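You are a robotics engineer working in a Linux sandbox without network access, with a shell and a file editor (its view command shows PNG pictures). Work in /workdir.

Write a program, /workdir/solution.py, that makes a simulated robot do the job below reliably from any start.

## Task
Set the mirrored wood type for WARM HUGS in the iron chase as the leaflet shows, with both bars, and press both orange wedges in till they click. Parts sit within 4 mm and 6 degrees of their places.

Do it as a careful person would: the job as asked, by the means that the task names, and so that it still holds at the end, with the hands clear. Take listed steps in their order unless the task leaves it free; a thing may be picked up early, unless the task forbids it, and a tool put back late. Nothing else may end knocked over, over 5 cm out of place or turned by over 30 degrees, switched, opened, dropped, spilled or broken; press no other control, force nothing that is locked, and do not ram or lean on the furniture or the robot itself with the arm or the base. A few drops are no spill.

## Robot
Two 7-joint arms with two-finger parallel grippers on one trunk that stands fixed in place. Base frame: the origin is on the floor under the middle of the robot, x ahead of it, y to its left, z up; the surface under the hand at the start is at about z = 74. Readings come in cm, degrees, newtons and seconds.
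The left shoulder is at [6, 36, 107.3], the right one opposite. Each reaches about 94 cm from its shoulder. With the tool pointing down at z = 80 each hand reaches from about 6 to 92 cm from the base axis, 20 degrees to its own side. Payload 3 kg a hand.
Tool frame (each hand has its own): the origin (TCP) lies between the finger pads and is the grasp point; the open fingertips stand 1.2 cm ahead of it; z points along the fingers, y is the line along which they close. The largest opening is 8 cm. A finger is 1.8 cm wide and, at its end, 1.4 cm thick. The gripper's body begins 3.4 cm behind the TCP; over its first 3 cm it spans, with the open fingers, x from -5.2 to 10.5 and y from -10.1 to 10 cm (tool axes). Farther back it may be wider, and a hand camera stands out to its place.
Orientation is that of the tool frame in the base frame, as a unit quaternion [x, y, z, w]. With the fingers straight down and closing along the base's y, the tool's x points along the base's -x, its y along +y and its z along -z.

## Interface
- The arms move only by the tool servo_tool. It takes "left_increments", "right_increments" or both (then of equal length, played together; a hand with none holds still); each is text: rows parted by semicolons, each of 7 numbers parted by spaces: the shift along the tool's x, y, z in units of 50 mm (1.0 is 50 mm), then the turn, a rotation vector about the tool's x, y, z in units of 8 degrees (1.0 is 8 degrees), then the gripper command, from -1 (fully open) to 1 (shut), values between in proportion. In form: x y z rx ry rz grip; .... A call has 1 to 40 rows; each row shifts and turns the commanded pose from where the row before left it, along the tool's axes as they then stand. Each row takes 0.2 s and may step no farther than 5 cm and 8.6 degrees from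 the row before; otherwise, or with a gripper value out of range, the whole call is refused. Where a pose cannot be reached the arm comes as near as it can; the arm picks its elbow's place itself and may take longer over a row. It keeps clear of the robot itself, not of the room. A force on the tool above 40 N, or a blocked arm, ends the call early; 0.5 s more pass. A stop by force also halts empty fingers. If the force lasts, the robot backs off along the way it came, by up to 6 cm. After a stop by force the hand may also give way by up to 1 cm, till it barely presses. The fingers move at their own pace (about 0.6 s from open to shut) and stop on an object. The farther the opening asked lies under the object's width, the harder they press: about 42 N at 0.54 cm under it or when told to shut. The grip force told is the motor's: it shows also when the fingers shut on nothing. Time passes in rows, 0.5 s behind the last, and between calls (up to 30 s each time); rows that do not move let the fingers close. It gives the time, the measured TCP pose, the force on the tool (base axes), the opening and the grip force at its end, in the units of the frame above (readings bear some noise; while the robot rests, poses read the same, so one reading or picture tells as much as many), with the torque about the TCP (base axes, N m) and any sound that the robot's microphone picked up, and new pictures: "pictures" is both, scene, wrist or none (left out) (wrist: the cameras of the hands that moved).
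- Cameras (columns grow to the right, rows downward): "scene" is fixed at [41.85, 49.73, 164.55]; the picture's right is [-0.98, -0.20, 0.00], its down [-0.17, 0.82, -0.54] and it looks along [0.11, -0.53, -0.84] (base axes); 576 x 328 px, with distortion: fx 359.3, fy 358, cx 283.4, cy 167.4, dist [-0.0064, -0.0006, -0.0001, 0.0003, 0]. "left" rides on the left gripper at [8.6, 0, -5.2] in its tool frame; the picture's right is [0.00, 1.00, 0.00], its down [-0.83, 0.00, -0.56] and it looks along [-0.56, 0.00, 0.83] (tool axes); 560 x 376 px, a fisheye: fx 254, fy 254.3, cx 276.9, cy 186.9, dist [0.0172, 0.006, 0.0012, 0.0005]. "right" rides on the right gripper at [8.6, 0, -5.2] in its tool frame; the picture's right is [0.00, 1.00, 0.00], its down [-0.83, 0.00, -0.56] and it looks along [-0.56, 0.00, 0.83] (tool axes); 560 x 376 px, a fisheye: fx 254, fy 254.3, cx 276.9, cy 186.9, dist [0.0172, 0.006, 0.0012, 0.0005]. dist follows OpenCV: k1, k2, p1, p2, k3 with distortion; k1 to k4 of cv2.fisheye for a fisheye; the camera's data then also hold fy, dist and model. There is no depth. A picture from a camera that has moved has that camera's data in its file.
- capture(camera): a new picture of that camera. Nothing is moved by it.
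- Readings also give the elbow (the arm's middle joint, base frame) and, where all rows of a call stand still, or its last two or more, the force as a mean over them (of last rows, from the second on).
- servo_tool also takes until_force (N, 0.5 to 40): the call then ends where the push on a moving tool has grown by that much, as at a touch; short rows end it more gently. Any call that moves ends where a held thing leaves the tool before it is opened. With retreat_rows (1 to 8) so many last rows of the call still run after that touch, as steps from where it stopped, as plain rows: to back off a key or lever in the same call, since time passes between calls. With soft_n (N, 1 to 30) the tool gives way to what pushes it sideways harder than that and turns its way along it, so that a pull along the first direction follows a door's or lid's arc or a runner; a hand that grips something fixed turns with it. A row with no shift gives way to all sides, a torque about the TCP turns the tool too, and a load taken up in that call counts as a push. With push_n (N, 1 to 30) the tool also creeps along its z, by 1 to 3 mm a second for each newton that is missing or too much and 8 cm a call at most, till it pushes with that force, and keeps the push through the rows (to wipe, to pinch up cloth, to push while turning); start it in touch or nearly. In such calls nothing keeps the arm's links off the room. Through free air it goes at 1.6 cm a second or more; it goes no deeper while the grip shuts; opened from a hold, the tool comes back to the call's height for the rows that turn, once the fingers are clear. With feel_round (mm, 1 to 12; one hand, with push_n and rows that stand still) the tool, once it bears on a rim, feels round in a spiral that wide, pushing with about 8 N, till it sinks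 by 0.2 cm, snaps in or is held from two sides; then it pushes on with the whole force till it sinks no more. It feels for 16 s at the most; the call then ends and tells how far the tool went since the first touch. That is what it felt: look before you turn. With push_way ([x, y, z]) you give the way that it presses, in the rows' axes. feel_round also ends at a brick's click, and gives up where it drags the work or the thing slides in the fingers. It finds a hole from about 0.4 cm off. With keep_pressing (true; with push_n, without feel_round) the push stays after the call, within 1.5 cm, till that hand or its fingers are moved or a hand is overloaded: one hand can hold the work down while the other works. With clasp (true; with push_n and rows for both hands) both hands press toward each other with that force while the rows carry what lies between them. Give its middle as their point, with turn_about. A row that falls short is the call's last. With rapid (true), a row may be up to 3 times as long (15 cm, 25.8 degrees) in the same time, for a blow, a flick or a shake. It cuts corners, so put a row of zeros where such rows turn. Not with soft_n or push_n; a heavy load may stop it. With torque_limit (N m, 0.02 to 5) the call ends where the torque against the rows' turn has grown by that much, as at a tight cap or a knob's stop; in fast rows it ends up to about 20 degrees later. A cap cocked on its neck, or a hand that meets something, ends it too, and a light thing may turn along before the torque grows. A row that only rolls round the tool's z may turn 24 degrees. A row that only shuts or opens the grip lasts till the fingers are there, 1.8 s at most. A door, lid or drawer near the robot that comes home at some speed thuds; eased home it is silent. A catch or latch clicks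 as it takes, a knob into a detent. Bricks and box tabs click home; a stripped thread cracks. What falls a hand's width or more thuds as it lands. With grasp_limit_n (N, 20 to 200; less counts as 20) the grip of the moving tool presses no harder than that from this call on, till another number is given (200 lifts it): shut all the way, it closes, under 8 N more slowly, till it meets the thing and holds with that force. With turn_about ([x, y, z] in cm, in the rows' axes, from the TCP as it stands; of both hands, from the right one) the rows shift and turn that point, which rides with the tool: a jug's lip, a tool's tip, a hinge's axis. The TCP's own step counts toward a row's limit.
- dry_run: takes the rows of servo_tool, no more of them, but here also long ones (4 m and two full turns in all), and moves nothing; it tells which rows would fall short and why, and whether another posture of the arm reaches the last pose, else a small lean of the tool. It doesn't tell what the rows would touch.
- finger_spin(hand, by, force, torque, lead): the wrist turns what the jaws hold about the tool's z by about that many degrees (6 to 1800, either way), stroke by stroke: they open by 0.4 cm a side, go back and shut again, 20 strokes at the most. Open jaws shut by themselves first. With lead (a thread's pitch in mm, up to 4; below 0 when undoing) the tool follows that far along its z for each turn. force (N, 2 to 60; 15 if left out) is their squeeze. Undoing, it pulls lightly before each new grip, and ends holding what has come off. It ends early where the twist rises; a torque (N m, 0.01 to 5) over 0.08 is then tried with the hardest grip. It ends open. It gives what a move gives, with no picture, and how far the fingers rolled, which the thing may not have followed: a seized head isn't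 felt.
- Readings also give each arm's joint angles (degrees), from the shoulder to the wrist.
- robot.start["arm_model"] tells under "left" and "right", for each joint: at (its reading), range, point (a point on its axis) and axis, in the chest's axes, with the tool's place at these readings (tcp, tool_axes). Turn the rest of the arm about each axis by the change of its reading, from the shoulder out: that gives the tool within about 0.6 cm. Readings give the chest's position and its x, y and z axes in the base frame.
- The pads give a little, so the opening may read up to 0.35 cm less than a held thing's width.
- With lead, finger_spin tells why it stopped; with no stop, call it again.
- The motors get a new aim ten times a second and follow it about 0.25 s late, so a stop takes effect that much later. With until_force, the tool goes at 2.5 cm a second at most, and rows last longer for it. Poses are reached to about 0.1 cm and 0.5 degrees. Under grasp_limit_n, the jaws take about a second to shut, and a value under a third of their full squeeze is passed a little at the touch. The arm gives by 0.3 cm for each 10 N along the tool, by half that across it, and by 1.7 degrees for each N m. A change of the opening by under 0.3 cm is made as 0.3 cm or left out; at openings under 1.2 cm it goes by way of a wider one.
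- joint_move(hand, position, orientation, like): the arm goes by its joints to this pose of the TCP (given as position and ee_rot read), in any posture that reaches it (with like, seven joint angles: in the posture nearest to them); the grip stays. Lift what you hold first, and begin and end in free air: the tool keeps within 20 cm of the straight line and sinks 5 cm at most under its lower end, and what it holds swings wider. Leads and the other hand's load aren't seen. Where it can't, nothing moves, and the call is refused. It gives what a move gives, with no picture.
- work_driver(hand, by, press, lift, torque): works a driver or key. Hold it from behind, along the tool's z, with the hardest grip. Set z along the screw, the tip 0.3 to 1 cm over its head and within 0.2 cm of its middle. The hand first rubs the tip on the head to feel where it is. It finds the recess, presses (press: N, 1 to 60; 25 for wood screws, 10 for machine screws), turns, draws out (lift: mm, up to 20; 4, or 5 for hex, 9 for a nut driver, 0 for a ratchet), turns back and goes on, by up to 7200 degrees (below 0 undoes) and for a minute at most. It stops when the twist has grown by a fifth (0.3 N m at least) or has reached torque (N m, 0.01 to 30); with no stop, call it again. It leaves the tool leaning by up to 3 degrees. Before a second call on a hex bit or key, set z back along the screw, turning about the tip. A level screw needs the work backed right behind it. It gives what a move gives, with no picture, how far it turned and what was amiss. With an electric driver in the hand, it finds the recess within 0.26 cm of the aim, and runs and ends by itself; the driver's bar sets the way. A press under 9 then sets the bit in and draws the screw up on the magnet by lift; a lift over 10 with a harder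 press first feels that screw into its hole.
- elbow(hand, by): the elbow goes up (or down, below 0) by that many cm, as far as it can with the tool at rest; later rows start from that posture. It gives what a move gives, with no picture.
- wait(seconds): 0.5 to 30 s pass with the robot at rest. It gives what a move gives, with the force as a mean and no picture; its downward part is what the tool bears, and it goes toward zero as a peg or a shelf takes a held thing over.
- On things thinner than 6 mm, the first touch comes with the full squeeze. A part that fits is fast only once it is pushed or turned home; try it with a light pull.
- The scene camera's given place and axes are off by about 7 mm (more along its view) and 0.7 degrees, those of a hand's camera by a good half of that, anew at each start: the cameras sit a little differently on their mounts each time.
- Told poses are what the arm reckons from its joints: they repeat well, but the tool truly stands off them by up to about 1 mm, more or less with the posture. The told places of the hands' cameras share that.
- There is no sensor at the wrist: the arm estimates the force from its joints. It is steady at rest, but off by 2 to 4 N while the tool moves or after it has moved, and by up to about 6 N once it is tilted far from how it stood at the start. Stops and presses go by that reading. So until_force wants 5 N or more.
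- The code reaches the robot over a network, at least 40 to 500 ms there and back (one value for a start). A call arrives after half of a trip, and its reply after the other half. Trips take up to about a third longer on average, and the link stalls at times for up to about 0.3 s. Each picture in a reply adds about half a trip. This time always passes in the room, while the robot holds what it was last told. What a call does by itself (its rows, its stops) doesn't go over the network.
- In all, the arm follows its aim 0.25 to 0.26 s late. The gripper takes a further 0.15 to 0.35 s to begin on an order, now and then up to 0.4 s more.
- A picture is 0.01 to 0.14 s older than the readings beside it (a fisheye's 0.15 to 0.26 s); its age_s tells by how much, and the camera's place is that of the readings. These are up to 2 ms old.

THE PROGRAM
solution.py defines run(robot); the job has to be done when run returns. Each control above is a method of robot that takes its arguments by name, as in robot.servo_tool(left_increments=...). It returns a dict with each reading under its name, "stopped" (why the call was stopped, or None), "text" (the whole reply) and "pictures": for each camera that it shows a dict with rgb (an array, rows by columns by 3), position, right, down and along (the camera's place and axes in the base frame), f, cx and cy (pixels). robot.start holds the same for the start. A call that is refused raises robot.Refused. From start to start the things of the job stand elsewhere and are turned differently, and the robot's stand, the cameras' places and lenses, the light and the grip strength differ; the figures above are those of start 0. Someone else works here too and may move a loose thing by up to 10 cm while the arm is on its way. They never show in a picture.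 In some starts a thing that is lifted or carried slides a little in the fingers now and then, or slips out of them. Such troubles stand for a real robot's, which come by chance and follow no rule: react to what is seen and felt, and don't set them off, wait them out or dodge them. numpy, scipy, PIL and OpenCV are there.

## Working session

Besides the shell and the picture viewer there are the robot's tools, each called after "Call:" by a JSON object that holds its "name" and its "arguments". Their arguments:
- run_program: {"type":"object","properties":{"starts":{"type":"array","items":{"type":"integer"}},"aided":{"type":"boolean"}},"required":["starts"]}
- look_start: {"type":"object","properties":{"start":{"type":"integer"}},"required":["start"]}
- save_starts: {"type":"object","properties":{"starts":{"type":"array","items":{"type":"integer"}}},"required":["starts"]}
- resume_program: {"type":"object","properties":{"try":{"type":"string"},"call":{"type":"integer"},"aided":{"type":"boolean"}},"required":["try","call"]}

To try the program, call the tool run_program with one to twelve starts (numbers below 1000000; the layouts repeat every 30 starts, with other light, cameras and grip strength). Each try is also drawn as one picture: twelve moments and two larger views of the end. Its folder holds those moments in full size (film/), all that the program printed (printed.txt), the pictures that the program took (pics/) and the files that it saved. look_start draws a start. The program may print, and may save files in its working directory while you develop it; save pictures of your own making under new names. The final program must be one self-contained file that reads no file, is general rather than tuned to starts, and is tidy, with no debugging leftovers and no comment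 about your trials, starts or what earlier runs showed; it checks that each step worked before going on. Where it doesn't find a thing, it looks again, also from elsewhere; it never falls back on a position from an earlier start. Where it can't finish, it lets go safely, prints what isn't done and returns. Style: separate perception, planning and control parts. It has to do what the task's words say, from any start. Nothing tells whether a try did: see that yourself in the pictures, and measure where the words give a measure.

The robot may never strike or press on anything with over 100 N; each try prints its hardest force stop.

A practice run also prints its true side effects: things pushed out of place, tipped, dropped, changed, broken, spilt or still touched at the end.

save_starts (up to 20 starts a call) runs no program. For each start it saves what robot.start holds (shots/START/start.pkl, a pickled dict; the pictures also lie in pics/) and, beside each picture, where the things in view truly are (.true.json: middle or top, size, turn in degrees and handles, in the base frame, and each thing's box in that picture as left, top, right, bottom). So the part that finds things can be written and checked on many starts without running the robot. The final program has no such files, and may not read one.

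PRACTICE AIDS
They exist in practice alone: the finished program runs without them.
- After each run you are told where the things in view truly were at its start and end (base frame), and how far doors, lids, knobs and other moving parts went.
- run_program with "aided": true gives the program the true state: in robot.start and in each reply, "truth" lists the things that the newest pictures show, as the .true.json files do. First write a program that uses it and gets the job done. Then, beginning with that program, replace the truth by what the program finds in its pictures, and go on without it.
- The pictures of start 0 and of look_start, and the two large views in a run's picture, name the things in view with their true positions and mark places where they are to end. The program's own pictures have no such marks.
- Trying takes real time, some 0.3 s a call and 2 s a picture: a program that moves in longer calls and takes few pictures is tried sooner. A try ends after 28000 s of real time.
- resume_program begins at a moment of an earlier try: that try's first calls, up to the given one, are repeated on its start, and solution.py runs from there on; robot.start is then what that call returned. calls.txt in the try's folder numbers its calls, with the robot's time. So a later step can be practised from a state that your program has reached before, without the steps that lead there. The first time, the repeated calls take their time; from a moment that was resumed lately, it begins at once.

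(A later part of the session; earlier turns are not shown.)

```bash
cd /workdir && cat src/50_control.py src/60_job.py
```

```text
# =============================================================================
# Control
# =============================================================================

class Setback(Exception):
    """A step did not go as planned; the job lets go safely, looks again and tries anew."""


class Arm:
    """One arm.  The robot takes steps from its commanded pose, which is followed here as the aim."""

    def __init__(self, robot, reach, sounds):
        self.robot, self.reach, self.side, self.sounds = robot, reach, reach.side, sounds
        self.camera = Camera()
        self.asked, self.held_width, self.load = WIDEST, None, []
        self.take_in(robot.start)
        self.aim, self.doubt = self.pose, 0.02 ** 2

    def take_in(self, reply):
        rotation = Rotation.from_quat(reply[self.side + "_ee_rot"]).as_matrix()
        self.pose = Pose(reply[self.side + "_position"], rotation)
        self.force = np.array(reply[self.side + "_ft_force"], float)
        self.opening = reply[self.side + "_gripper_width"]
        self.sounds += [sound for sound in ("snap", "pop") for _ in range(str(reply.get("heard")).count(sound))]

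    def rows(self, poses):
        steps = [a.inverse() @ b for a, b in zip(poses, poses[1:])]
        grip = float(np.clip(1 - 2 * self.asked / WIDEST, -1, 1))
        rows = [(*step.p / 5, *turn_vector(step.R) / 8, grip) for step in steps]
        return {self.side + "_increments": "; ".join(" ".join(f"{v:.6f}" for v in row) for row in rows)}

    def play(self, poses, **options):
        """Runs the rows through these poses and gives the last reply."""
        for first in range(0, len(poses) - 1, 40):
            part = poses[first:first + 41]
            reply = self.robot.servo_tool(**self.rows(part), **options)
            self.take_in(reply)
            self.aim = part[-1]
            self.doubt += (0.003 * np.linalg.norm(part[-1].p - part[0].p)) ** 2
            log_reply(self, reply, part, options)  #dbg
            if reply["stopped"]:
                self.aim, self.doubt = self.pose, 0.05 ** 2
                if "as was asked" in reply["stopped"]:
                    self.aim = min(self.reach.path(part, 0.01), key=lambda pose: np.linalg.norm(pose.p - self.pose.p))
                    break
                raise Setback(reply["stopped"])
        if self.held_width and abs(self.opening - self.held_width) > 0.35:
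            raise Setback("the part has slipped")
        return reply

    def move(self, *way, step=4.5):
        """Through free air, where the measured pose tells what the commanded one is."""
        poses = self.reach.path([self.aim, *way], step)
        self.play(poses + poses[-1:] * (len(poses) == 1))
        error = self.pose.p - self.aim.p
        if np.linalg.norm(error) > 0.4 or misturn(self.pose.R, self.aim.R) > 2:
            self.aim, self.doubt = self.pose, 0.05 ** 2
            if np.linalg.norm(error) > 2.5:
                raise Setback("the arm fell short")
            return
        gain = self.doubt / (self.doubt + 0.045 ** 2)
        self.aim, self.doubt = self.aim.shifted(gain * error), self.doubt * (1 - gain)

    def push(self, goal, step):
        """In touch with something, which holds the tool off its aim."""
        poses = self.reach.path([self.aim, goal], step)
        self.play(poses + poses[-1:])

    def feel(self, goal, step=0.3, force=8):
        """Goes until it meets something; gives how far short of the goal that is."""
        poses = self.reach.path([self.aim, goal], step)
        reply = self.play(poses + poses[-1:] * (len(poses) == 1), until_force=force)
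        return float(np.linalg.norm(self.pose.p - goal.p)) if reply["stopped"] else 0.0

    def grip(self, opening):
        self.asked = opening
        self.play([self.aim] * 2)

    def clasp(self, width, tolerance):
        """Shuts on a part of this width; false if there is none between the fingers."""
        self.grip(width - 0.8)
        found = -0.35 < self.opening - width < tolerance
        self.held_width = self.opening if found else None
        return found

    def release(self, spare):
        width, self.held_width, self.load = self.held_width or self.opening, None, []
        self.grip(width + spare)

    def look(self):
        reply = self.play([self.aim] * 2, pictures="wrist")
        picture = reply["pictures"].get(self.side) or self.robot.capture(camera=self.side)["pictures"][self.side]
        log_view(self, picture, reply)  #dbg
        load = [box.moved(self.pose) for box in self.load]
        return View(picture, self.camera, self.pose, hand_solids(self.pose, self.opening), load)

    def can_follow(self, way):
        poses = self.reach.path([self.aim, *way], 20, 30)
        reply = self.robot.dry_run(**self.rows((poses + poses[-1:])[:41]))
        note("dry", self.side, way[-1].p, reply["text"][:160]) if "fall short" in reply["text"] else None  #dbg
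        return self.side + " hand would fall short" not in reply


# =============================================================================
# The job
# =============================================================================

TRIES_PER_PART = 14
HARDEST_PRESS = 33


class Job:
    def __init__(self, robot):
        self.sounds = []
        self.arms = {reach.side: Arm(robot, reach, self.sounds) for reach in REACHES}
        self.bench = self.arm = self.held = None

    # --- Getting about ---

    def use(self, reach):
        """Makes this the working arm; the other one gets out of the way."""
        if self.arm and self.arm.reach is not reach:
            self.park()
        self.arm = self.arms[reach.side]
        return self.arm

    def route(self, arm, goal):
        return plan_route(self.bench, arm.reach, arm.aim, goal, max(arm.asked, arm.opening), arm.load)

    def travel(self, goal, arm=None):
        arm = arm or self.arm
        way = self.route(arm, goal)
        if not way:
            raise Setback("there is no clear way")
        arm.move(*way, step=3.0 if arm.load else 4.5)

    def reachable(self, reach, goal, *onward):
        arm = self.use(reach)
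        way = self.route(arm, goal)
        return bool(way) and arm.can_follow([*way, *onward])

    def park(self, arm=None):
        arm = arm or self.arm
        self.travel(arm.reach.park, arm)

    def look_from(self, reach, pose):
        arm = self.use(reach)
        arm.asked = WIDEST
        self.travel(pose)
        return arm.look()

    # --- Learning the bench ---

    def first_look(self):
        """Finds the board, the chase and the leaflet from high up."""
        views = []
        for places in (((40, 22, 98), (60, 22, 103)), ((36, 16, 106), (54, 16, 108)), ((48, 34, 104),)):
            for arm in self.arms.values():
                arm.move(arm.reach.park)
            for arm in self.arms.values():
                for x, y, z in places:
                    arm.move(Pose((x, y * arm.reach.sign, z), upright(0)))
                    views.append(arm.look())
                arm.move(arm.reach.park)
            self.bench = find_bench(views, TABLE_HEIGHT)
            if self.bench:
                return views
        raise Setback("the board, the chase or the leaflet is not to be seen")

    def calibrate(self, reach, touch):
        """Learns how the camera sits from views of the chase, whose height is felt."""
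        bench = self.bench
        views = [self.look_from(reach, pose) for pose in plan_calibration(bench, reach)]
        if touch:
            bench.chase, _ = calibrate(views, bench.chase, 0.3)
            spot = Pose(bench.chase @ vec(0, 2 * reach.sign, TIP), upright(-90 * reach.sign))
            self.arm.asked = 3.0
            self.travel(spot.shifted(1.5 * Z))
            if not self.arm.feel(spot.shifted(-1.5 * Z), step=0.15, force=6):
                raise Setback("the chase's bed is not to be felt")
            bench.chase = bench.chase.at_height(self.arm.pose.p[2] - TIP - 0.02)
            self.arm.move(spot.shifted(5 * Z))
        chase, support = calibrate(views, bench.chase, 0.01)
        note("calibrated", reach.side, chase.p, support, self.arm.camera.mount.p, turn_vector(self.arm.camera.mount.R))  #dbg
        if support < 0.4:
            raise Setback("the views of the chase do not agree")
        bench.chase = chase

    def prepare(self):
        views = self.first_look()
        nearer = sorted(REACHES, key=lambda reach: np.linalg.norm(self.bench.chase.p - reach.shoulder))
        for reach in nearer:
            self.calibrate(reach, touch=reach is nearer[0])
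        surveys = sorted(plan_surveys(self.bench), key=lambda survey: survey[0] is nearer[0])
        views += [self.look_from(*survey) for survey in surveys]
        chase = self.bench.chase
        self.bench = find_bench(views, chase.p[2] - BED - BOARD) or self.bench
        self.bench.chase = chase
        for view in views:
            self.bench.notice(view)
        log_bench(self)  #dbg

    def search(self, name, near):
        """Looks over the table until the part shows, first round where it was."""
        for reach, pose in sorted(plan_surveys(self.bench), key=lambda s: np.linalg.norm(s[1].p - near)):
            for shift in (0, 7):
                self.bench.notice(self.look_from(reach, pose.shifted(shift * (Z + Y * reach.sign) * 0.5)))
                if self.bench.sighting(name):
                    return
        raise Setback(f"the {name} is not to be seen")

    def find_chase_again(self):
        """After it has been moved: looks from higher up."""
        arm, bench = self.arm, self.bench
        self.travel(Pose(bench.chase @ vec(-6, 0, 20), upright(0)))
        view = arm.look()
        bench.chase = find_chase([view], bench.board) or bench.chase
        if not bench.track_chase(view):
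            raise Setback("the chase is not to be seen")

    def locate(self, name, again):
        """The part's pose as a close view shows it; after a setback, a view from another side."""
        bench, shape = self.bench, SHAPES[name]
        near = bench.chase.p
        for _ in range(4):
            if not bench.sighting(name):
                self.search(name, near)
            pose = bench.sighting(name).guesses[shape][0][1]
            near, pick = pose.p, next(plan_picks(bench, name, pose), None)
            looks = (look for look in plan_looks(bench, shape, near, pick) if self.reachable(*look))
            choices = list(itertools.islice(looks, 1 + again % 4))
            if not choices:
                raise Setback(f"there is no close view of the {name}")
            earlier = bench.sightings[:]
            view = self.look_from(*choices[-1])
            bench.notice(view, sought=name)
            found = bench.sighting(name)
            log_sighting(name, found)  #dbg
            if found and found not in earlier and found.detail > CLOSE + 2:
                return found.guesses[shape][0][1]
        raise Setback(f"the {name} is not to be made out")

    # --- Handling a part ---

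    def take(self, name, pick):
        arm = self.use(pick.reach)
        arm.asked = pick.opening
        self.travel(pick.tool.shifted(2.2 * Z))
        if arm.feel(pick.tool, step=0.4) > 0.25:
            raise Setback(f"the fingers met something at the {name}")
        if not arm.clasp(pick.width, 1.5 if pick.purpose == "move" else 0.2):
            raise Setback(f"the fingers missed the {name}")
        self.bench.forget(name)
        self.hold(name, arm.pose.inverse() @ pick.tool @ pick.held)
        arm.move(arm.aim.at_height(self.bench.height + CARRY_HEIGHT), step=1.5)

    def hold(self, name, held):
        self.bench.in_hand, self.held = name, held
        self.arm.load = SHAPES[name].solids_at(held)

    def let_go(self, spare, lying):
        """Opens the fingers and lifts the hand off the part, which is expected to lie so."""
        arm, name = self.arm, self.bench.in_hand
        self.bench.in_hand = None
        self.bench.expect(name, lying)
        arm.release(spare)
        arm.move(arm.aim.shifted(1.5 * Z), arm.aim.at_height(max(arm.aim.p[2] + 2, lying.p[2] + 5.5)), step=1.0)

    def check_hold(self, view):
        """Measures how the part sits between the fingers; false if that is not to be made out."""
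        name = self.bench.in_hand
        score, held = measure_held(view, SHAPES[name], self.held)
        log_hold(self, name, score, held)  #dbg
        if score > LEAST_SCORE[SHAPES[name].kind]:
            self.hold(name, held)
            view.load = SHAPES[name].solids_at(view.tool @ held)
        return score > LEAST_SCORE[SHAPES[name].kind]

    def put_down(self, purpose="move"):
        """Leaves the held part on a free spot of the board."""
        arm, name = self.arm, self.bench.in_hand
        self.check_hold(arm.look())
        stops = itertools.chain.from_iterable(
            itertools.islice(plan_stopovers(self.bench, arm.reach, name, self.held, arm.aim, purpose, fussy), 8)
            for fussy in (True, False))
        goal, lying = next((stop for stop in stops if self.reachable(arm.reach, stop[0])), (None, None))
        if goal is None:
            raise Setback(f"there is no room for the {name}")
        self.travel(goal.shifted(2.5 * Z))
        arm.feel(goal.shifted(-0.05 * Z), step=0.25, force=6)
        self.let_go(0.8, lying)

    def roll_over(self):
        """A bar that lies on its side is passed to the other hand, which holds it upright."""
        giver, name = self.arm, self.bench.in_hand
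        taker = next(arm for arm in self.arms.values() if arm is not giver)
        self.travel(plan_handover(self.bench, giver.reach, taker.reach, self.held)[0])
        self.check_hold(giver.look())
        _, taking, held = plan_handover(self.bench, giver.reach, taker.reach, self.held)
        ready = taking @ Pose((2, 0, -5))
        try:
            taker.asked = BAR[1] + 2.4
            taker.move(ready.shifted(15 * taker.reach.sign * Y), ready)
            taker.move(taking @ Pose((0, 0, -2.5)), step=1.5)
            if taker.feel(taking, step=0.4) > 0.25 or not taker.clasp(BAR[1], 0.25):
                raise Setback(f"the other hand missed the {name}")
            giver.release(2.0)
            self.arm, giver, taker = taker, taker, giver
            self.hold(name, held)
        finally:
            taker.release(2.0)
            clear = taker.aim @ Pose((0, 0, -5))
            taker.move(clear, clear.shifted(15 * taker.reach.sign * Y), taker.reach.park, step=3.0)
        self.travel(Pose(giver.aim.p - 5 * Z, upright(-90 * giver.reach.sign)))
        self.put_down()

    def set_in_chase(self):
        arm, bench, name = self.arm, self.bench, self.bench.in_hand
        for attempt in range(5 if name in WEDGES else 3):
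            above = plan_setting(bench, arm.reach, name, self.held, attempt)[0][1]
            square = bench.chase.R @ PLACES[name].R @ setting_axes(arm.reach, name).T
            self.travel(Pose(above.p, square).at_height(bench.height + CARRY_HEIGHT))
            view = arm.look()
            if not self.check_hold(view) or not sits_well(arm.reach, name, self.held):
                raise Setback(f"the {name} sits badly in the fingers")
            if not bench.track_chase(view):
                self.find_chase_again()
            elif self.bring_home(plan_setting(bench, arm.reach, name, self.held, attempt)):
                pose = arm.pose @ self.held
                self.let_go(0.5, pose)
                return self.slide_home(name, pose) if name in BARS else self.check_setting(name)
            else:
                arm.move(arm.aim.at_height(bench.height + CARRY_HEIGHT), step=1.0)
        raise Setback(f"the {name} does not go in")

    def bring_home(self, legs):
        """False if the part lands on something on its way down."""
        arm = self.arm
        arm.move(legs[0][1], step=1.0)
        for kind, goal in legs[1:]:
            if kind == "push":
                arm.push(goal, step=0.1)
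            elif arm.feel(goal, step=0.25) > 0.3:
                return False
        if legs[-1][0] == "push":
            arm.push(Pose(arm.pose.p, arm.aim.R), step=0.1)
        return True

    def slide_home(self, name, pose):
        arm, clear = self.arm, self.bench.chase.p[2] + 5
        arm.asked = 0.0
        for start, stop in plan_strokes(self.bench, arm.reach, name, pose):
            arm.move(start.at_height(arm.aim.p[2]), start.at_height(clear - 0.5), step=3.0)
            if arm.feel(start, step=0.4) > 0.25:
                raise Setback(f"the fingers met something beside the {name}")
            arm.push(stop, step=0.1)
            away = stop.shifted(0.5 * unit(start.p - stop.p))
            arm.move(away, away.at_height(clear), step=0.5)
        self.check_setting(name)

    def check_setting(self, name):
        """Looks whether the part just let go lies at its place."""
        arm, bench, shape = self.arm, self.bench, SHAPES[name]
        place = bench.chase @ PLACES[name]
        arm.asked = WIDEST
        arm.move(Pose(place.p + 9 * Z + X, upright(0)) if name in BARS else arm.aim.at_height(place.p[2] + 6.5))
        view = arm.look()
        bench.track_chase(view)
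        score, pose = measure(view, bench, shape, bench.chase @ PLACES[name], bench.form_solids())
        log_setting(bench, name, score, pose)  #dbg
        if score > LEAST_SCORE[shape.kind] + 0.1:
            bench.seat(name, pose)

    def advance(self, name, again):
        """Takes the part one step on: into the chase, or to where and how it can be set from."""
        pose = self.locate(name, again)
        if self.bench.seat(name, pose):
            return None
        if self.bench.needs_sliding(name, pose):
            return self.slide_home(name, pose)
        for pick in itertools.islice(plan_picks(self.bench, name, pose), 12):
            home = self.bench.chase @ PLACES[name] @ pick.held.inverse()
            onward = [pose.shifted(5 * Z) for pose in (pick.tool, home)] + [home] if pick.purpose == "set" else []
            if self.reachable(pick.reach, pick.tool, *onward):
                break
        else:
            raise Setback(f"there is no way to take the {name}")
        note("PICK", name, pick.reach.side, pick.purpose, pick.tool.p, lean_and_yaw(pick.tool.R), pick.cost)  #dbg
        if pick.purpose == "move":
            self.bench.awkward.append((name, pose))
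        self.take(name, pick)
        if pick.purpose == "set":
            self.set_in_chase()
        elif pick.purpose == "roll":
            self.roll_over()
        else:
            self.put_down(pick.purpose)

    def recover(self):
        """Gets the hand empty and clear."""
        arm, bench, name = self.arm, self.bench, self.bench.in_hand
        if name and arm.opening > arm.asked + 0.3:
            arm.held_width = arm.opening
            try:
                return self.put_down()
            except Setback:
                if arm.opening > arm.asked + 0.3:
                    arm.held_width = None
                    arm.feel(arm.aim.at_height(bench.height + TIP + 0.3), step=0.4, force=6)
        if bench.in_hand:
            pose = arm.pose @ self.held
            self.let_go(1.0, SHAPES[name].resting(pose.p, SHAPES[name].levelled(pose.R), bench.ground(pose.p)))
        else:
            arm.release(0.6)
            arm.move(arm.aim.at_height(max(arm.aim.p[2], bench.height + TRAVEL_HEIGHT)), step=1.5)

    def set_parts(self, names, tries):
        """Sets the parts in this order."""
        setbacks = 0
        while name := next((name for name in names if name not in self.bench.form), None):
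            tries[name] += 1
            if tries[name] > TRIES_PER_PART:
                raise Setback(f"the {name} could not be set")
            try:
                self.advance(name, setbacks)
                setbacks = 0
            except Setback as setback:
                print(f"{name}: {setback}")
                note("SETBACK", name, setback)  #dbg
                setbacks += 1
                self.recover()

    def inspect(self):
        """Looks over the form from above; a part that is not at its place counts as loose again."""
        bench = self.bench
        reach = min(REACHES, key=lambda reach: np.linalg.norm(bench.chase.p - reach.shoulder))
        view = self.look_from(reach, Pose(bench.chase @ vec(3, 0, 12), upright(0)))
        bench.track_chase(view)
        for name in [name for name in bench.form if name not in BARS]:
            score, pose = measure(view, bench, SHAPES[name], bench.chase @ bench.form[name], bench.form_solids(name))
            log_setting(bench, name, score, pose)  #dbg
            if score < LEAST_SCORE[SHAPES[name].kind] or not bench.seat(name, pose):
                bench.expect(name, pose)

    def press(self, name):
        """Presses the wedge with the shut fingers, a little harder each time, until it clicks."""
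        bench = self.bench
        head = Pose(bench.chase @ (bench.form[name].p + (WEDGE.size[2] / 2 + TIP) * Z - 0.1 * X),
                    bench.chase.R @ upright(0))
        arm = self.use(min(REACHES, key=lambda reach: reach.strain(head) + 2 * (reach is not self.arm.reach)))
        arm.asked = 0.0
        self.travel(head.shifted(1.5 * Z))
        arm.move(head.shifted(0.4 * Z), step=0.5)
        rest, heard = arm.force[2], self.sounds.count("snap")
        while (self.sounds.count("snap") == heard and arm.force[2] - rest < HARDEST_PRESS
               and arm.aim.p[2] > head.p[2] - 1.6):
            arm.push(arm.aim.shifted(-0.08 * Z), step=0.1)
        note("PRESSED", name, arm.force, arm.pose.p - head.p, self.sounds)  #dbg
        arm.push(head.shifted(0.3 * Z), step=0.04)
        arm.move(head.shifted(4 * Z), step=1.0)

    def clicked(self):
        return self.sounds.count("snap") - self.sounds.count("pop")

    def work(self):
        self.prepare()
        tries = dict.fromkeys(PLACES, 0)
        for names in (list(PLACES)[:-len(WEDGES)], list(PLACES)):
            while not all(name in self.bench.form for name in names):
                self.set_parts(names, tries)
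                self.inspect()
        for name in WEDGES * 3:
            if self.clicked() < len(WEDGES):
                self.press(name)
        self.inspect()

    def undone(self):
        form = self.bench.form if self.bench else {}
        jobs = [f"the {name} is not set" for name in PLACES if name not in form]
        return jobs + ["the wedges have not both clicked"] * (self.clicked() < len(WEDGES))

    def finish(self):
        if self.bench and self.arm:
            self.recover()
            self.park()


def run(robot):
    job = Job(robot)
    for step in (job.work, job.finish):
        try:
            step()
        except (Setback, robot.Refused) as trouble:
            print("Stopped:", trouble)
    print("Not done: " + "; ".join(job.undone()) if job.undone() else "The form is set and locked.")
```

```bash
cd /workdir && cat src/33_bench.py src/40_plan.py
```

```text
# --- What is known of the bench ----------------------------------------------

CHASE_SUPPORT = 0.55


class Bench:
    """The fixtures, the parts that are set (in the chase's axes) and the loose ones."""

    def __init__(self, table, board, chase, leaflet):
        self.table, self.board, self.chase, self.leaflet = table, board, chase, leaflet
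        self.form, self.sightings, self.in_hand = {}, [], None
        self.awkward = []

    @property
    def height(self):
        return top_of(self.table)

    def leaflet_floor(self):
        """The part of the table that the leaflet stands on."""
        foot = self.leaflet.pose @ (self.leaflet.size * (-0.5, 0, 0.5))
        side = LEAFLET_SIZE[0] / 2 + 1
        frame = Pose(foot, turn(Z, heading(self.leaflet.pose.R[:, 1]) - 90))
        return span((-0.5, 25), (-side, side), (0, 1)).moved(frame)

    def chase_solids(self):
        return [box.moved(self.chase) for box in CHASE_SOLIDS]

    def form_solids(self, without=None):
        return [box for name, pose in self.form.items() if name != without
                for box in SHAPES[name].solids_at(self.chase @ pose)]

    def things(self, without=None):
        """All that stands on the table, with margins for how well it is known."""
        boxes = [self.leaflet.grown(1.0), *self.chase_solids(), *self.form_solids(without)]
        for sighting in self.sightings:
            if without is None or sighting.name != without:
                margin = 0.1 if sighting.detail > CLOSE else 0.5
                boxes += [box.grown((margin, margin, 0.1)) for box in sighting.solids()]
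        return boxes

    def obstacles(self, without=None):
        return [self.table, self.board.grown((0.3, 0.3, 0)), *self.things(without)]

    def ground(self, point):
        """The height of the level surface under a point."""
        levels = (self.board, self.chase_solids()[0])
        return max([self.height] + [top_of(box) for box in levels if box.covers(point, 0.3)])

    def uneven(self, points, radius):
        """Whether something at these points could lean on the chase or the board's edge."""
        at_edge = self.board.covers(points, radius).any() and not self.board.covers(points, -radius).all()
        return at_edge or self.chase_solids()[0].covers(points, radius).any()

    def headroom(self, shape, pose):
        """How far a part is above whatever would bear it."""
        points = pose @ np.vstack([shape.vertices, shape.edges[:, :3]])
        floor = np.full(len(points), self.height)
        for box in (self.board, *self.chase_solids(), *self.form_solids()):
            under = box.covers(points, -0.1) & (points[:, 2] > top_of(box) - 0.7)
            floor = np.where(under, np.maximum(floor, top_of(box)), floor)
        return float((points[:, 2] - floor).min())

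    def was_awkward(self, name, pose):
        """Whether the part has lain like this before and had to be moved."""
        return any(other == name and np.linalg.norm(pose.p - before.p) < 5
                   and misturn(SHAPES[name].twin_near(pose, before.R).R, before.R) < 20 for other, before in self.awkward)

    def sighting(self, name):
        return next((s for s in self.sightings if s.name == name), None)

    def forget(self, name):
        self.form.pop(name, None)
        self.sightings = [s for s in self.sightings if s.name != name]

    def expect(self, name, pose):
        """Notes where a part has probably come to lie."""
        self.forget(name)
        self.sightings.append(Sighting({SHAPES[name]: [(0.9, pose)]}))
        self.sightings[-1].name = name

    def offset(self, name, pose):
        """A pose in the chase's axes, its distance from the part's place along them, and its misturn."""
        local = SHAPES[name].twin_near(self.chase.inverse() @ pose, PLACES[name].R)
        return local, np.abs(local.p - PLACES[name].p), misturn(local.R, PLACES[name].R)

    def seat(self, name, pose):
        """Counts the part as set if it lies flat at its place; its neighbours close what gap is left."""
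        local, distance, angle = self.offset(name, pose)
        slack, play = {"block": (0.7, 7), "bar": (0.35, 2.5), "wedge": (0.4, 7)}[SHAPES[name].kind]
        seated = (distance < (slack, slack, 0.25)).all() and angle < play
        if seated:
            self.forget(name)
            self.form[name] = local
        return seated

    def needs_sliding(self, name, pose):
        """Whether it is a bar that stands across the chase, near its place."""
        _, distance, angle = self.offset(name, pose)
        return name in BARS and (distance < (4, 2, 1)).all() and angle < 12

    def notice(self, view, sought=None):
        """Takes in what a picture shows; the sought part has to be found in it anew."""
        names = [name for name in PLACES if name not in self.form and name != self.in_hand]
        before = {s.name: s.pose.p for s in self.sightings}
        self.sightings = [s for s in self.sightings if not (sought and s.name == sought) and not gone(view, s)]
        standing = {s.name for s in self.sightings if not s.fallen()}
        missing = [BLOCKS[name] for name in names if name in BLOCKS and name not in standing]
        for new in sight_parts(view, self, list(dict.fromkeys(SHAPES[name] for name in names)), missing):
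            rivals = [old for old in self.sightings if old.overlaps(new)]
            if all(old.worth() < 1.15 * new.worth() for old in rivals):
                self.sightings = [old for old in self.sightings if old not in rivals] + [new]
        self.hand_out(names, before)

    def hand_out(self, names, before):
        """Gives each name to one sighting; between equals, to the one nearest to where it was."""
        merit = np.zeros((len(names), len(self.sightings)))
        for j, sighting in enumerate(self.sightings):
            sighting.name = None
            for i, name in enumerate(names):
                if SHAPES[name] in sighting.guesses:
                    away = np.linalg.norm(sighting.pose.p - before.get(name, self.chase @ PLACES[name].p))
                    merit[i, j] = sighting.guesses[SHAPES[name]][0][0] - 0.2 * sighting.fallen() + 0.02 / (1 + away)
        for i, j in zip(*linear_sum_assignment(merit, maximize=True)):
            if merit[i, j] > 0:
                self.sightings[j].name = names[i]
        self.sightings = [s for s in self.sightings if s.name or s.shape.kind != "bar"]

    def track_chase(self, view):
        """Measures the chase anew, as it is loose; false if the picture does not show it there."""
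        hiding = self.form_solids() + view.load
        chase, support = fit_chase(view, self.chase, hiding)
        note("chase", chase.p - self.chase.p, heading(chase.R[:, 0]), support)  #dbg
        if support > CHASE_SUPPORT:
            self.chase = chase
        return support > CHASE_SUPPORT


def find_bench(views, height):
    board = find_board(views, height + BOARD)
    chase = board and find_chase(views, board)
    leaflet = board and find_leaflet(sorted(views, key=lambda view: -view.tool.p[2])[:4], board)
    return Bench(find_table(views, board), board, chase, leaflet) if chase and leaflet else None


def gone(view, sighting):
    """Whether the picture plainly shows that a part is no longer where it was seen."""
    middle = sighting.pose.p
    if view.detail(middle) < FAR + 1 or not in_full_view(view, middle, 2.5):
        return False
    points = sighting.pose @ (sighting.shape.vertices * 0.3)
    return read(view.paint(*PART_PAINTS[sighting.shape.colour]), view.project(points)[None]).mean() < 0.1


# =============================================================================
# Planning
# =============================================================================

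DOWN = np.diag([-1.0, 1.0, -1.0])
SHOULDER, WRIST = vec(6, 36, 107.3), 20.7
WIDEST = 8.0
TRAVEL_HEIGHT, CARRY_HEIGHT = 9.0, 7.0
TIP_FROM, TIP_TO = 50, -34
HANDOVER_OFFSET, OVERHANG = 5.8, 0.6


def upright(yaw):
    """The tool pointing down, with its camera looking along this heading."""
    return turn(Z, yaw) @ DOWN


def lean_and_yaw(R):
    lean = unit(np.cross(-Z, R[:, 2])) * angle_between(-Z, R[:, 2])
    return lean, heading(-(turn(lean, 1).T @ R)[:, 0])


class Reach:
    """What one arm can get at."""

    def __init__(self, side):
        self.side, self.sign = side, 1 if side == "left" else -1
        self.shoulder = SHOULDER * (1, self.sign, 1)
        self.park = Pose((40, 42 * self.sign, 100), upright(-20 * self.sign))

    def easy_yaw(self, place):
        return heading(place - self.shoulder) - 45 * self.sign

    def yaw(self, pose):
        """The tool's yaw as the wrist's range counts it."""
        easy = self.easy_yaw(pose.p)
        return easy + wrap(lean_and_yaw(pose.R)[1] - easy)

    def strain(self, pose):
        """How awkward a pose is for the arm; infinite where it is out of reach."""
        stretch = np.linalg.norm(pose @ (-WRIST * Z) - self.shoulder)
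        twist = abs(self.yaw(pose) - self.easy_yaw(pose.p))
        across = -self.sign * pose.p[1]
        if stretch > 78.5 or twist > 148 or across > 20:
            return np.inf
        return max(0, stretch - 73) / 2 + max(0, twist - 110) / 10 + max(0, across) / 5

    def path(self, poses, step, swing=8.4):
        """The poses with others between them, at most a step and a swing apart."""
        path = poses[:1]
        for a, b in zip(poses, poses[1:]):
            first, last = (np.r_[pose.p, lean_and_yaw(pose.R)[0], self.yaw(pose)] for pose in (a, b))
            change = last - first
            rows = max(np.linalg.norm(change[:3]) / step, (np.linalg.norm(change[3:6]) + abs(change[6])) / swing)
            for state in np.linspace(first, last, int(np.ceil(rows - 1e-6)) + 1)[1:]:
                path.append(Pose(state[:3], turn(state[3:6], 1) @ upright(state[6])))
        return path


REACHES = [Reach("left"), Reach("right")]


def plan_route(bench, reach, start, goal, opening, load):
    """Up, across and down again, higher or nearer to the robot where something is in the way."""
    moving = [box.grown(0.4) for box in finger_solids(opening) + HAND_BODY + load]
    obstacles = bench.obstacles()
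    for lift, retreat in sorted(itertools.product((0, 3, 8), (0, 6, 12, 20)), key=sum):
        height = bench.height + (CARRY_HEIGHT if load else TRAVEL_HEIGHT) + lift
        ends = [pose.at_height(max(pose.p[2], height)) for pose in (start, goal)]
        limit = max(start.p[0], goal.p[0]) - retreat
        way = [ends[0], *(pose.shifted(min(0, limit - pose.p[0]) * X) for pose in ends), ends[1]]
        if all(gap([box.moved(pose) for box in moving], obstacles) > -0.3 for pose in reach.path(way, 2.5)[1:-1]):
            return way + [goal]
    return None


def plan_surveys(bench):
    """Views from above that together show all of the table where parts can lie."""
    middle = bench.board.pose.at_height(bench.height)
    return [(reach, middle @ Pose((x, y * reach.sign, z), upright(yaw * reach.sign)))
            for reach in REACHES
            for x, y, z, yaw in ((-14, 12, 19, 0), (-14, 34, 19, 0), (8, 38, 20, 0), (8, 14, 21, 0))]


def plan_calibration(bench, reach):
    """Views of the chase from several sides and heights."""
    middle = bench.chase @ (RAIL * Z)
    away = (middle - reach.shoulder) * (1, 1, 0)
    middle = middle - unit(away) * max(0, np.linalg.norm(away) - 74)
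    views = []
    for yaw, ahead, aside, height, pitch in ((0, 0, 0, 11, 0), (0, -5, 0, 9, -22), (-90, 0, -7, 11, 0),
                                             (-90, 0, 0, 17, 0), (-165, 0, 0, 10, 0), (-90, 2, 7, 9, 0),
                                             (-90, 0, 0, 5.5, 0)):
        R = upright(yaw * reach.sign)
        views.append(Pose(middle + R @ vec(-ahead, aside * reach.sign, -height), R @ turn(Y, pitch)))
    return [pose for pose in views if reach.strain(pose) < np.inf]


def plan_looks(bench, shape, point, pick):
    """Close views of a part, first those from where the hand goes on to take it."""
    obstacles, looks = bench.obstacles(), []
    for reach in REACHES:
        sideways = unit(np.cross(point - reach.shoulder, Z))
        wanted = lean_and_yaw(pick.tool.R)[1] if pick else reach.easy_yaw(point)
        for lean, swing in itertools.product((0, 15, 30), range(-180, 180, 30)):
            R = turn(sideways, lean) @ upright(wanted + swing)
            pose = Pose(point - (9.5 if shape.kind == "bar" else 6.5) * R[:, 2], R)
            cost = reach.strain(pose) + lean / 8 + abs(swing) / 30 + 8 * (bool(pick) and pick.reach is not reach)
            looks.append((cost, reach, pose))
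    for cost, reach, pose in sorted(looks, key=lambda look: look[0]):
        if cost < np.inf and gap(hand_solids(pose, WIDEST), obstacles) > 0.5:
            yield reach, pose


# --- Taking a part -----------------------------------------------------------

class Pick:
    """A grasp and what it is for: to set the part, tip it up, roll it over or just move it.

    If the tool comes at the part askew, the part turns square to the pads as they shut.
    """

    def __init__(self, reach, purpose, square, pose, width, cost=0, askew=np.eye(3)):
        self.reach, self.purpose, self.width = reach, purpose, width
        self.tool = Pose(pose.p + askew @ (square.p - pose.p), askew @ square.R)
        self.held = square.inverse() @ pose
        self.cost = cost + reach.strain(self.tool)
        self.spread = 2.5 * (np.abs(self.tool.R[:, 1] @ pose.R).sum() - 1)
        self.opening = None


def grasp(shape, pose, closing, overlap, pitch=0, along=0):
    """The tool over the part's upper face, with the fingertips this far down its sides."""
    axis = np.abs(pose.R[2]).argmax()
    up = pose.R[:, axis] * np.sign(pose.R[2, axis])
    level = np.column_stack([np.cross(up, closing), closing, -up])
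    R = level @ turn(Y, pitch)
    tips = pose.p + up * (shape.size[axis] / 2 - overlap) + level[:, 0] * along
    return Pose(tips - TIP * R[:, 2], R)


def setting_axes(reach, name):
    """The part's axes in the tool's while it is set."""
    return upright(0 if name in WEDGES else -90 * reach.sign).T @ PLACES[name].R


def pinches(shape, pose):
    """The directions along which the fingers can shut on a part, with its axis and width there."""
    for axis in range(3):
        if axis != np.abs(pose.R[2]).argmax() and shape.size[axis] < 6 and (shape.kind, axis) != ("wedge", 1):
            width = shape.size[axis] + (RELIEF if shape.kind == "block" and axis == 2 else 0)
            yield from ((sign * pose.R[:, axis], axis, width) for sign in (1, -1))


def useful_picks(bench, reach, name, pose):
    """The grasps that get a part into the chase or onto its foot."""
    shape = SHAPES[name]
    standing = shape.twin_near(pose, turn(Z, heading(pose.R[:, 0]))).R[2, 2] > 0.7
    for closing, axis, width in pinches(shape, pose):
        if standing:
            pick = Pick(reach, "set", grasp(shape, pose, closing, 0.8 if name in FIRST_ROW else 0.65), pose, width)
            pick.held = shape.twin_near(pick.held, setting_axes(reach, name))
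            if misturn(pick.held.R, setting_axes(reach, name)) < 1:
                pick.cost += reach.strain(bench.chase @ PLACES[name] @ pick.held.inverse())
                yield pick
        elif shape.kind == "bar":
            yield Pick(reach, "roll", grasp(shape, pose, closing, 0.75, along=HANDOVER_OFFSET), pose, width)
        elif axis != 2:
            tool = grasp(shape, pose, closing, 0.55 if shape.kind == "wedge" else 0.8, TIP_FROM)
            foot_to_robot = pose.R[0, 2] > 0.7 or pose.R[2, 2] < -0.7
            if foot_to_robot and abs(lean_and_yaw(tool.R)[1]) < 30:
                yield Pick(reach, "tip", tool, pose, width)


def moving_picks(bench, reach, name, pose):
    """Any grasps that will lift a part, also where it is hemmed in or far off."""
    shape = SHAPES[name]
    for closing, axis, width in pinches(shape, pose):
        slants = [(np.eye(3), 0)] + [(turn(about, angle), 20) for about, most in ((Z, 20), (np.cross(closing, Z), 15))
                                     for angle in (most, -most)]
        for (overlap, a), (pitch, b), (askew, c) in itertools.product(
                ((0.9, 0), (0.6, 3)), ((0, 0), (15, 3), (-15, 3), (30, 6), (-30, 6)), slants):
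            cost = 50 + a + b + c + 10 * (axis == 2)
            yield Pick(reach, "move", grasp(shape, pose, closing, overlap, pitch), pose, width, cost, askew)


def plan_picks(bench, name, pose, kinds=(useful_picks, moving_picks)):
    """The grasps that the hand has room for, the most useful first."""
    obstacles = bench.obstacles(without=name)
    for kind in kinds:
        picks = [pick for reach in REACHES for pick in kind(bench, reach, name, pose) if pick.cost < np.inf]
        for pick in sorted(picks, key=lambda p: p.cost):
            for spare in (1.8, 0.8):
                pick.opening = min(pick.width + spare + pick.spread, WIDEST)
                if gap(hand_solids(pick.tool, pick.opening), obstacles) > 0.05:
                    yield pick
                    break


# --- Putting a part down on the board ----------------------------------------

def plan_stopovers(bench, reach, name, held, tool, purpose, fussy):
    """Tool poses that leave the held part on a free spot, and how it will lie there.

    If fussy, only those from which the next grasp gets the part nearer to being set.
    """
    shape = SHAPES[name]
    if purpose == "tip":
        foot = -held.R[:, 2]
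        pitch = -np.degrees(np.arctan2(foot[0], foot[2]))
        turns = [DOWN @ turn(Y, TIP_TO if abs(pitch) > 70 else max(TIP_TO, pitch))]
    else:
        level = shape.levelled(tool.R @ held.R) @ held.R.T
        square = turn(Z, -lean_and_yaw(level)[1]) @ level
        turns = [turn(Z, yaw) @ square for yaw in range(0, 360, 30)]
        turns.sort(key=lambda R: abs(reach.yaw(Pose(tool.p, R)) - reach.yaw(tool)))
    spots = grid_on(bench.board.pose, bench.board.size[:2] / 2 - 4, 0.5).reshape(-1, 3)
    costs = np.linalg.norm(spots - tool.p, axis=1) + 0.7 * np.linalg.norm(spots - bench.chase @ (-12 * X), axis=1)
    things, obstacles = bench.things(), bench.obstacles()
    opening = float(np.abs(held.R[1]) @ shape.size) + 0.8
    for spot in spots[np.argsort(costs)]:
        if gap([Box(Pose(spot + Z), (5, 5, 2))], things) < 0:
            continue
        for R in turns:
            pose = shape.resting(spot, R @ held.R, top_of(bench.board))
            lying = shape.resting(spot, shape.levelled(pose.R), top_of(bench.board))
            goal = pose @ held.inverse()
            if (reach.strain(goal) > 4 or not bench.board.covers(pose @ shape.vertices, -1.5).all()
                    or gap(shape.solids_at(pose), things) < 1.5 or gap(hand_solids(goal, opening), things) < 0.5):
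                continue
            goal = goal.shifted(max(0, 0.2 - gap(hand_solids(goal, opening), obstacles)) * Z)
            onward = plan_picks(bench, name, lying, [useful_picks])
            if not fussy or (not bench.was_awkward(name, lying) and any(pick.cost < 5 for pick in onward)):
                yield goal, lying


# --- Setting a part in the chase ---------------------------------------------

def sits_well(reach, name, held):
    """Whether the part is still square in the fingers, and neither too deep nor about to fall."""
    shape, tips = SHAPES[name], held.inverse() @ (TIP * Z)
    return (misturn(held.R, setting_axes(reach, name)) < 9 and 0.2 < shape.size[2] / 2 - tips[2] < 1.2
            and np.abs(tips[:2]).max() < (2 if shape.kind == "bar" else 0.55))


def crowding(bench, name):
    """How far the parts that are set reach into this one's place, from the head and from the left."""
    shape, place = SHAPES[name], PLACES[name]
    head, left = ((place @ shape.vertices)[:, i].max() for i in (0, 1))
    back = side = 0.0
    for other, pose in bench.form.items():
        near, far = (f(pose @ SHAPES[other].vertices, axis=0) for f in (np.min, np.max))
        if PLACES[other].p[0] > place.p[0] + 0.5 and near[1] < left + 1 and far[1] > left - shape.size[0] - 1:
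            back = max(back, head - near[0])
        elif abs(PLACES[other].p[0] - place.p[0]) < 0.5 and PLACES[other].p[1] > place.p[1]:
            side = max(side, left - near[1])
    return back, side


def plan_setting(bench, reach, name, held, attempt):
    """The tool's way from over the chase to where it lets go; each leg is to lower or to push.

    The fingers have no room between the rows, so the part is let go from as low as they can get.
    A block is pushed into its corner before that.  A bar is left with one end on the rail.
    """
    shape, place = SHAPES[name], PLACES[name]
    back, side = crowding(bench, name)
    opening, obstacles = float(np.abs(held.R[1]) @ shape.size) + 0.5, bench.chase_solids() + bench.form_solids()

    def tool(x, y, z):
        return bench.chase @ place.shifted((x, y, z)) @ held.inverse()

    def lowest(*spots, floor=0.12):
        return next((z for z in np.arange(floor, 2.5, 0.05)
                     if all(gap(hand_solids(tool(x, y, z), opening), obstacles) > 0.17 for x, y in spots)), 2.5)

    if shape.kind == "wedge":
        spot = (-0.1, (0, 0.13, -0.13, 0.25, -0.25)[attempt])
        return [("lower", tool(*spot, 2.2)), ("lower", tool(*spot, lowest(spot)))]
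    if shape.kind == "bar":
        spot = (-back - 0.35 - 0.1 * attempt, OVERHANG * reach.sign)
        return [("lower", tool(*spot, 3.0)), ("lower", tool(*spot, lowest(spot, floor=RAIL + 0.05)))]
    back, side = back + 0.25 + 0.1 * attempt, side + 0.25 + 0.1 * attempt
    drop = lowest((-back, -side), (0.1, 0.1))
    legs = [("lower", tool(-back, -side, 2.8))]
    if place.p[1] - shape.size[0] / 2 - side > 0.15 - INNER[1]:
        return legs + [("lower", tool(-back, -side, drop)), ("push", tool(0.1, 0.1, drop))]
    over, home = max(drop, RAIL + 0.3), 0.13 + 0.07 * attempt
    return legs + [("lower", tool(-back, -side, over)), ("push", tool(-back, home, over)),
                   ("lower", tool(-back, home - 0.03, drop)), ("push", tool(0.1, 0.08, drop))]


def plan_strokes(bench, reach, name, pose):
    """Where the shut fingers start and stop to slide a bar off the rail and then up to its row."""
    local, home = bench.chase.inverse() @ pose, PLACES[name].p[0]
    strokes = []
    for x, y, _ in local @ (np.outer((1, -1), X) * BAR[0] / 2):
        if abs(y) > INNER[1] - 0.35:
            strokes.append([(min(x, home) - 0.9, np.sign(y) * (reached + FINGER_WIDTH / 2), BAR[2] + 0.2)
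                            for reached in (max(abs(y), INNER[1]) + 0.7, INNER[1] - 0.35)])
    start, stop = (x - BAR[1] / 2 - FINGER_THICKNESS for x in (min(local.p[0], home) - 0.6, home + 0.08))
    height = 0.3 if start - FINGER_THICKNESS > 1 - INNER[0] else RAIL + 0.17
    strokes.append([(start, 0, height), (stop, 0, height)])
    return [[bench.chase @ Pose(tips + TIP * Z, upright(-90 * reach.sign)) for tips in np.array(stroke)]
            for stroke in strokes]


def plan_handover(bench, giver, taker, held):
    """Tool poses in which one hand shows a bar and the other takes it by its other two faces."""
    shape = BARS["reglet"]
    giving = Pose((46, HANDOVER_OFFSET * giver.sign, bench.height + 16), turn(Y, 45) @ upright(-90 * giver.sign))
    R = turn(Y, -45) @ upright(-90 * taker.sign)
    bar = shape.twin_near(giving @ held, R @ UPSIDE_DOWN)
    R = bar.R @ UPSIDE_DOWN
    taking = Pose(bar @ vec(HANDOVER_OFFSET, 0, BAR[2] / 2 - 0.9 + TIP), R)
    return giving, taking, taking.inverse() @ bar
```

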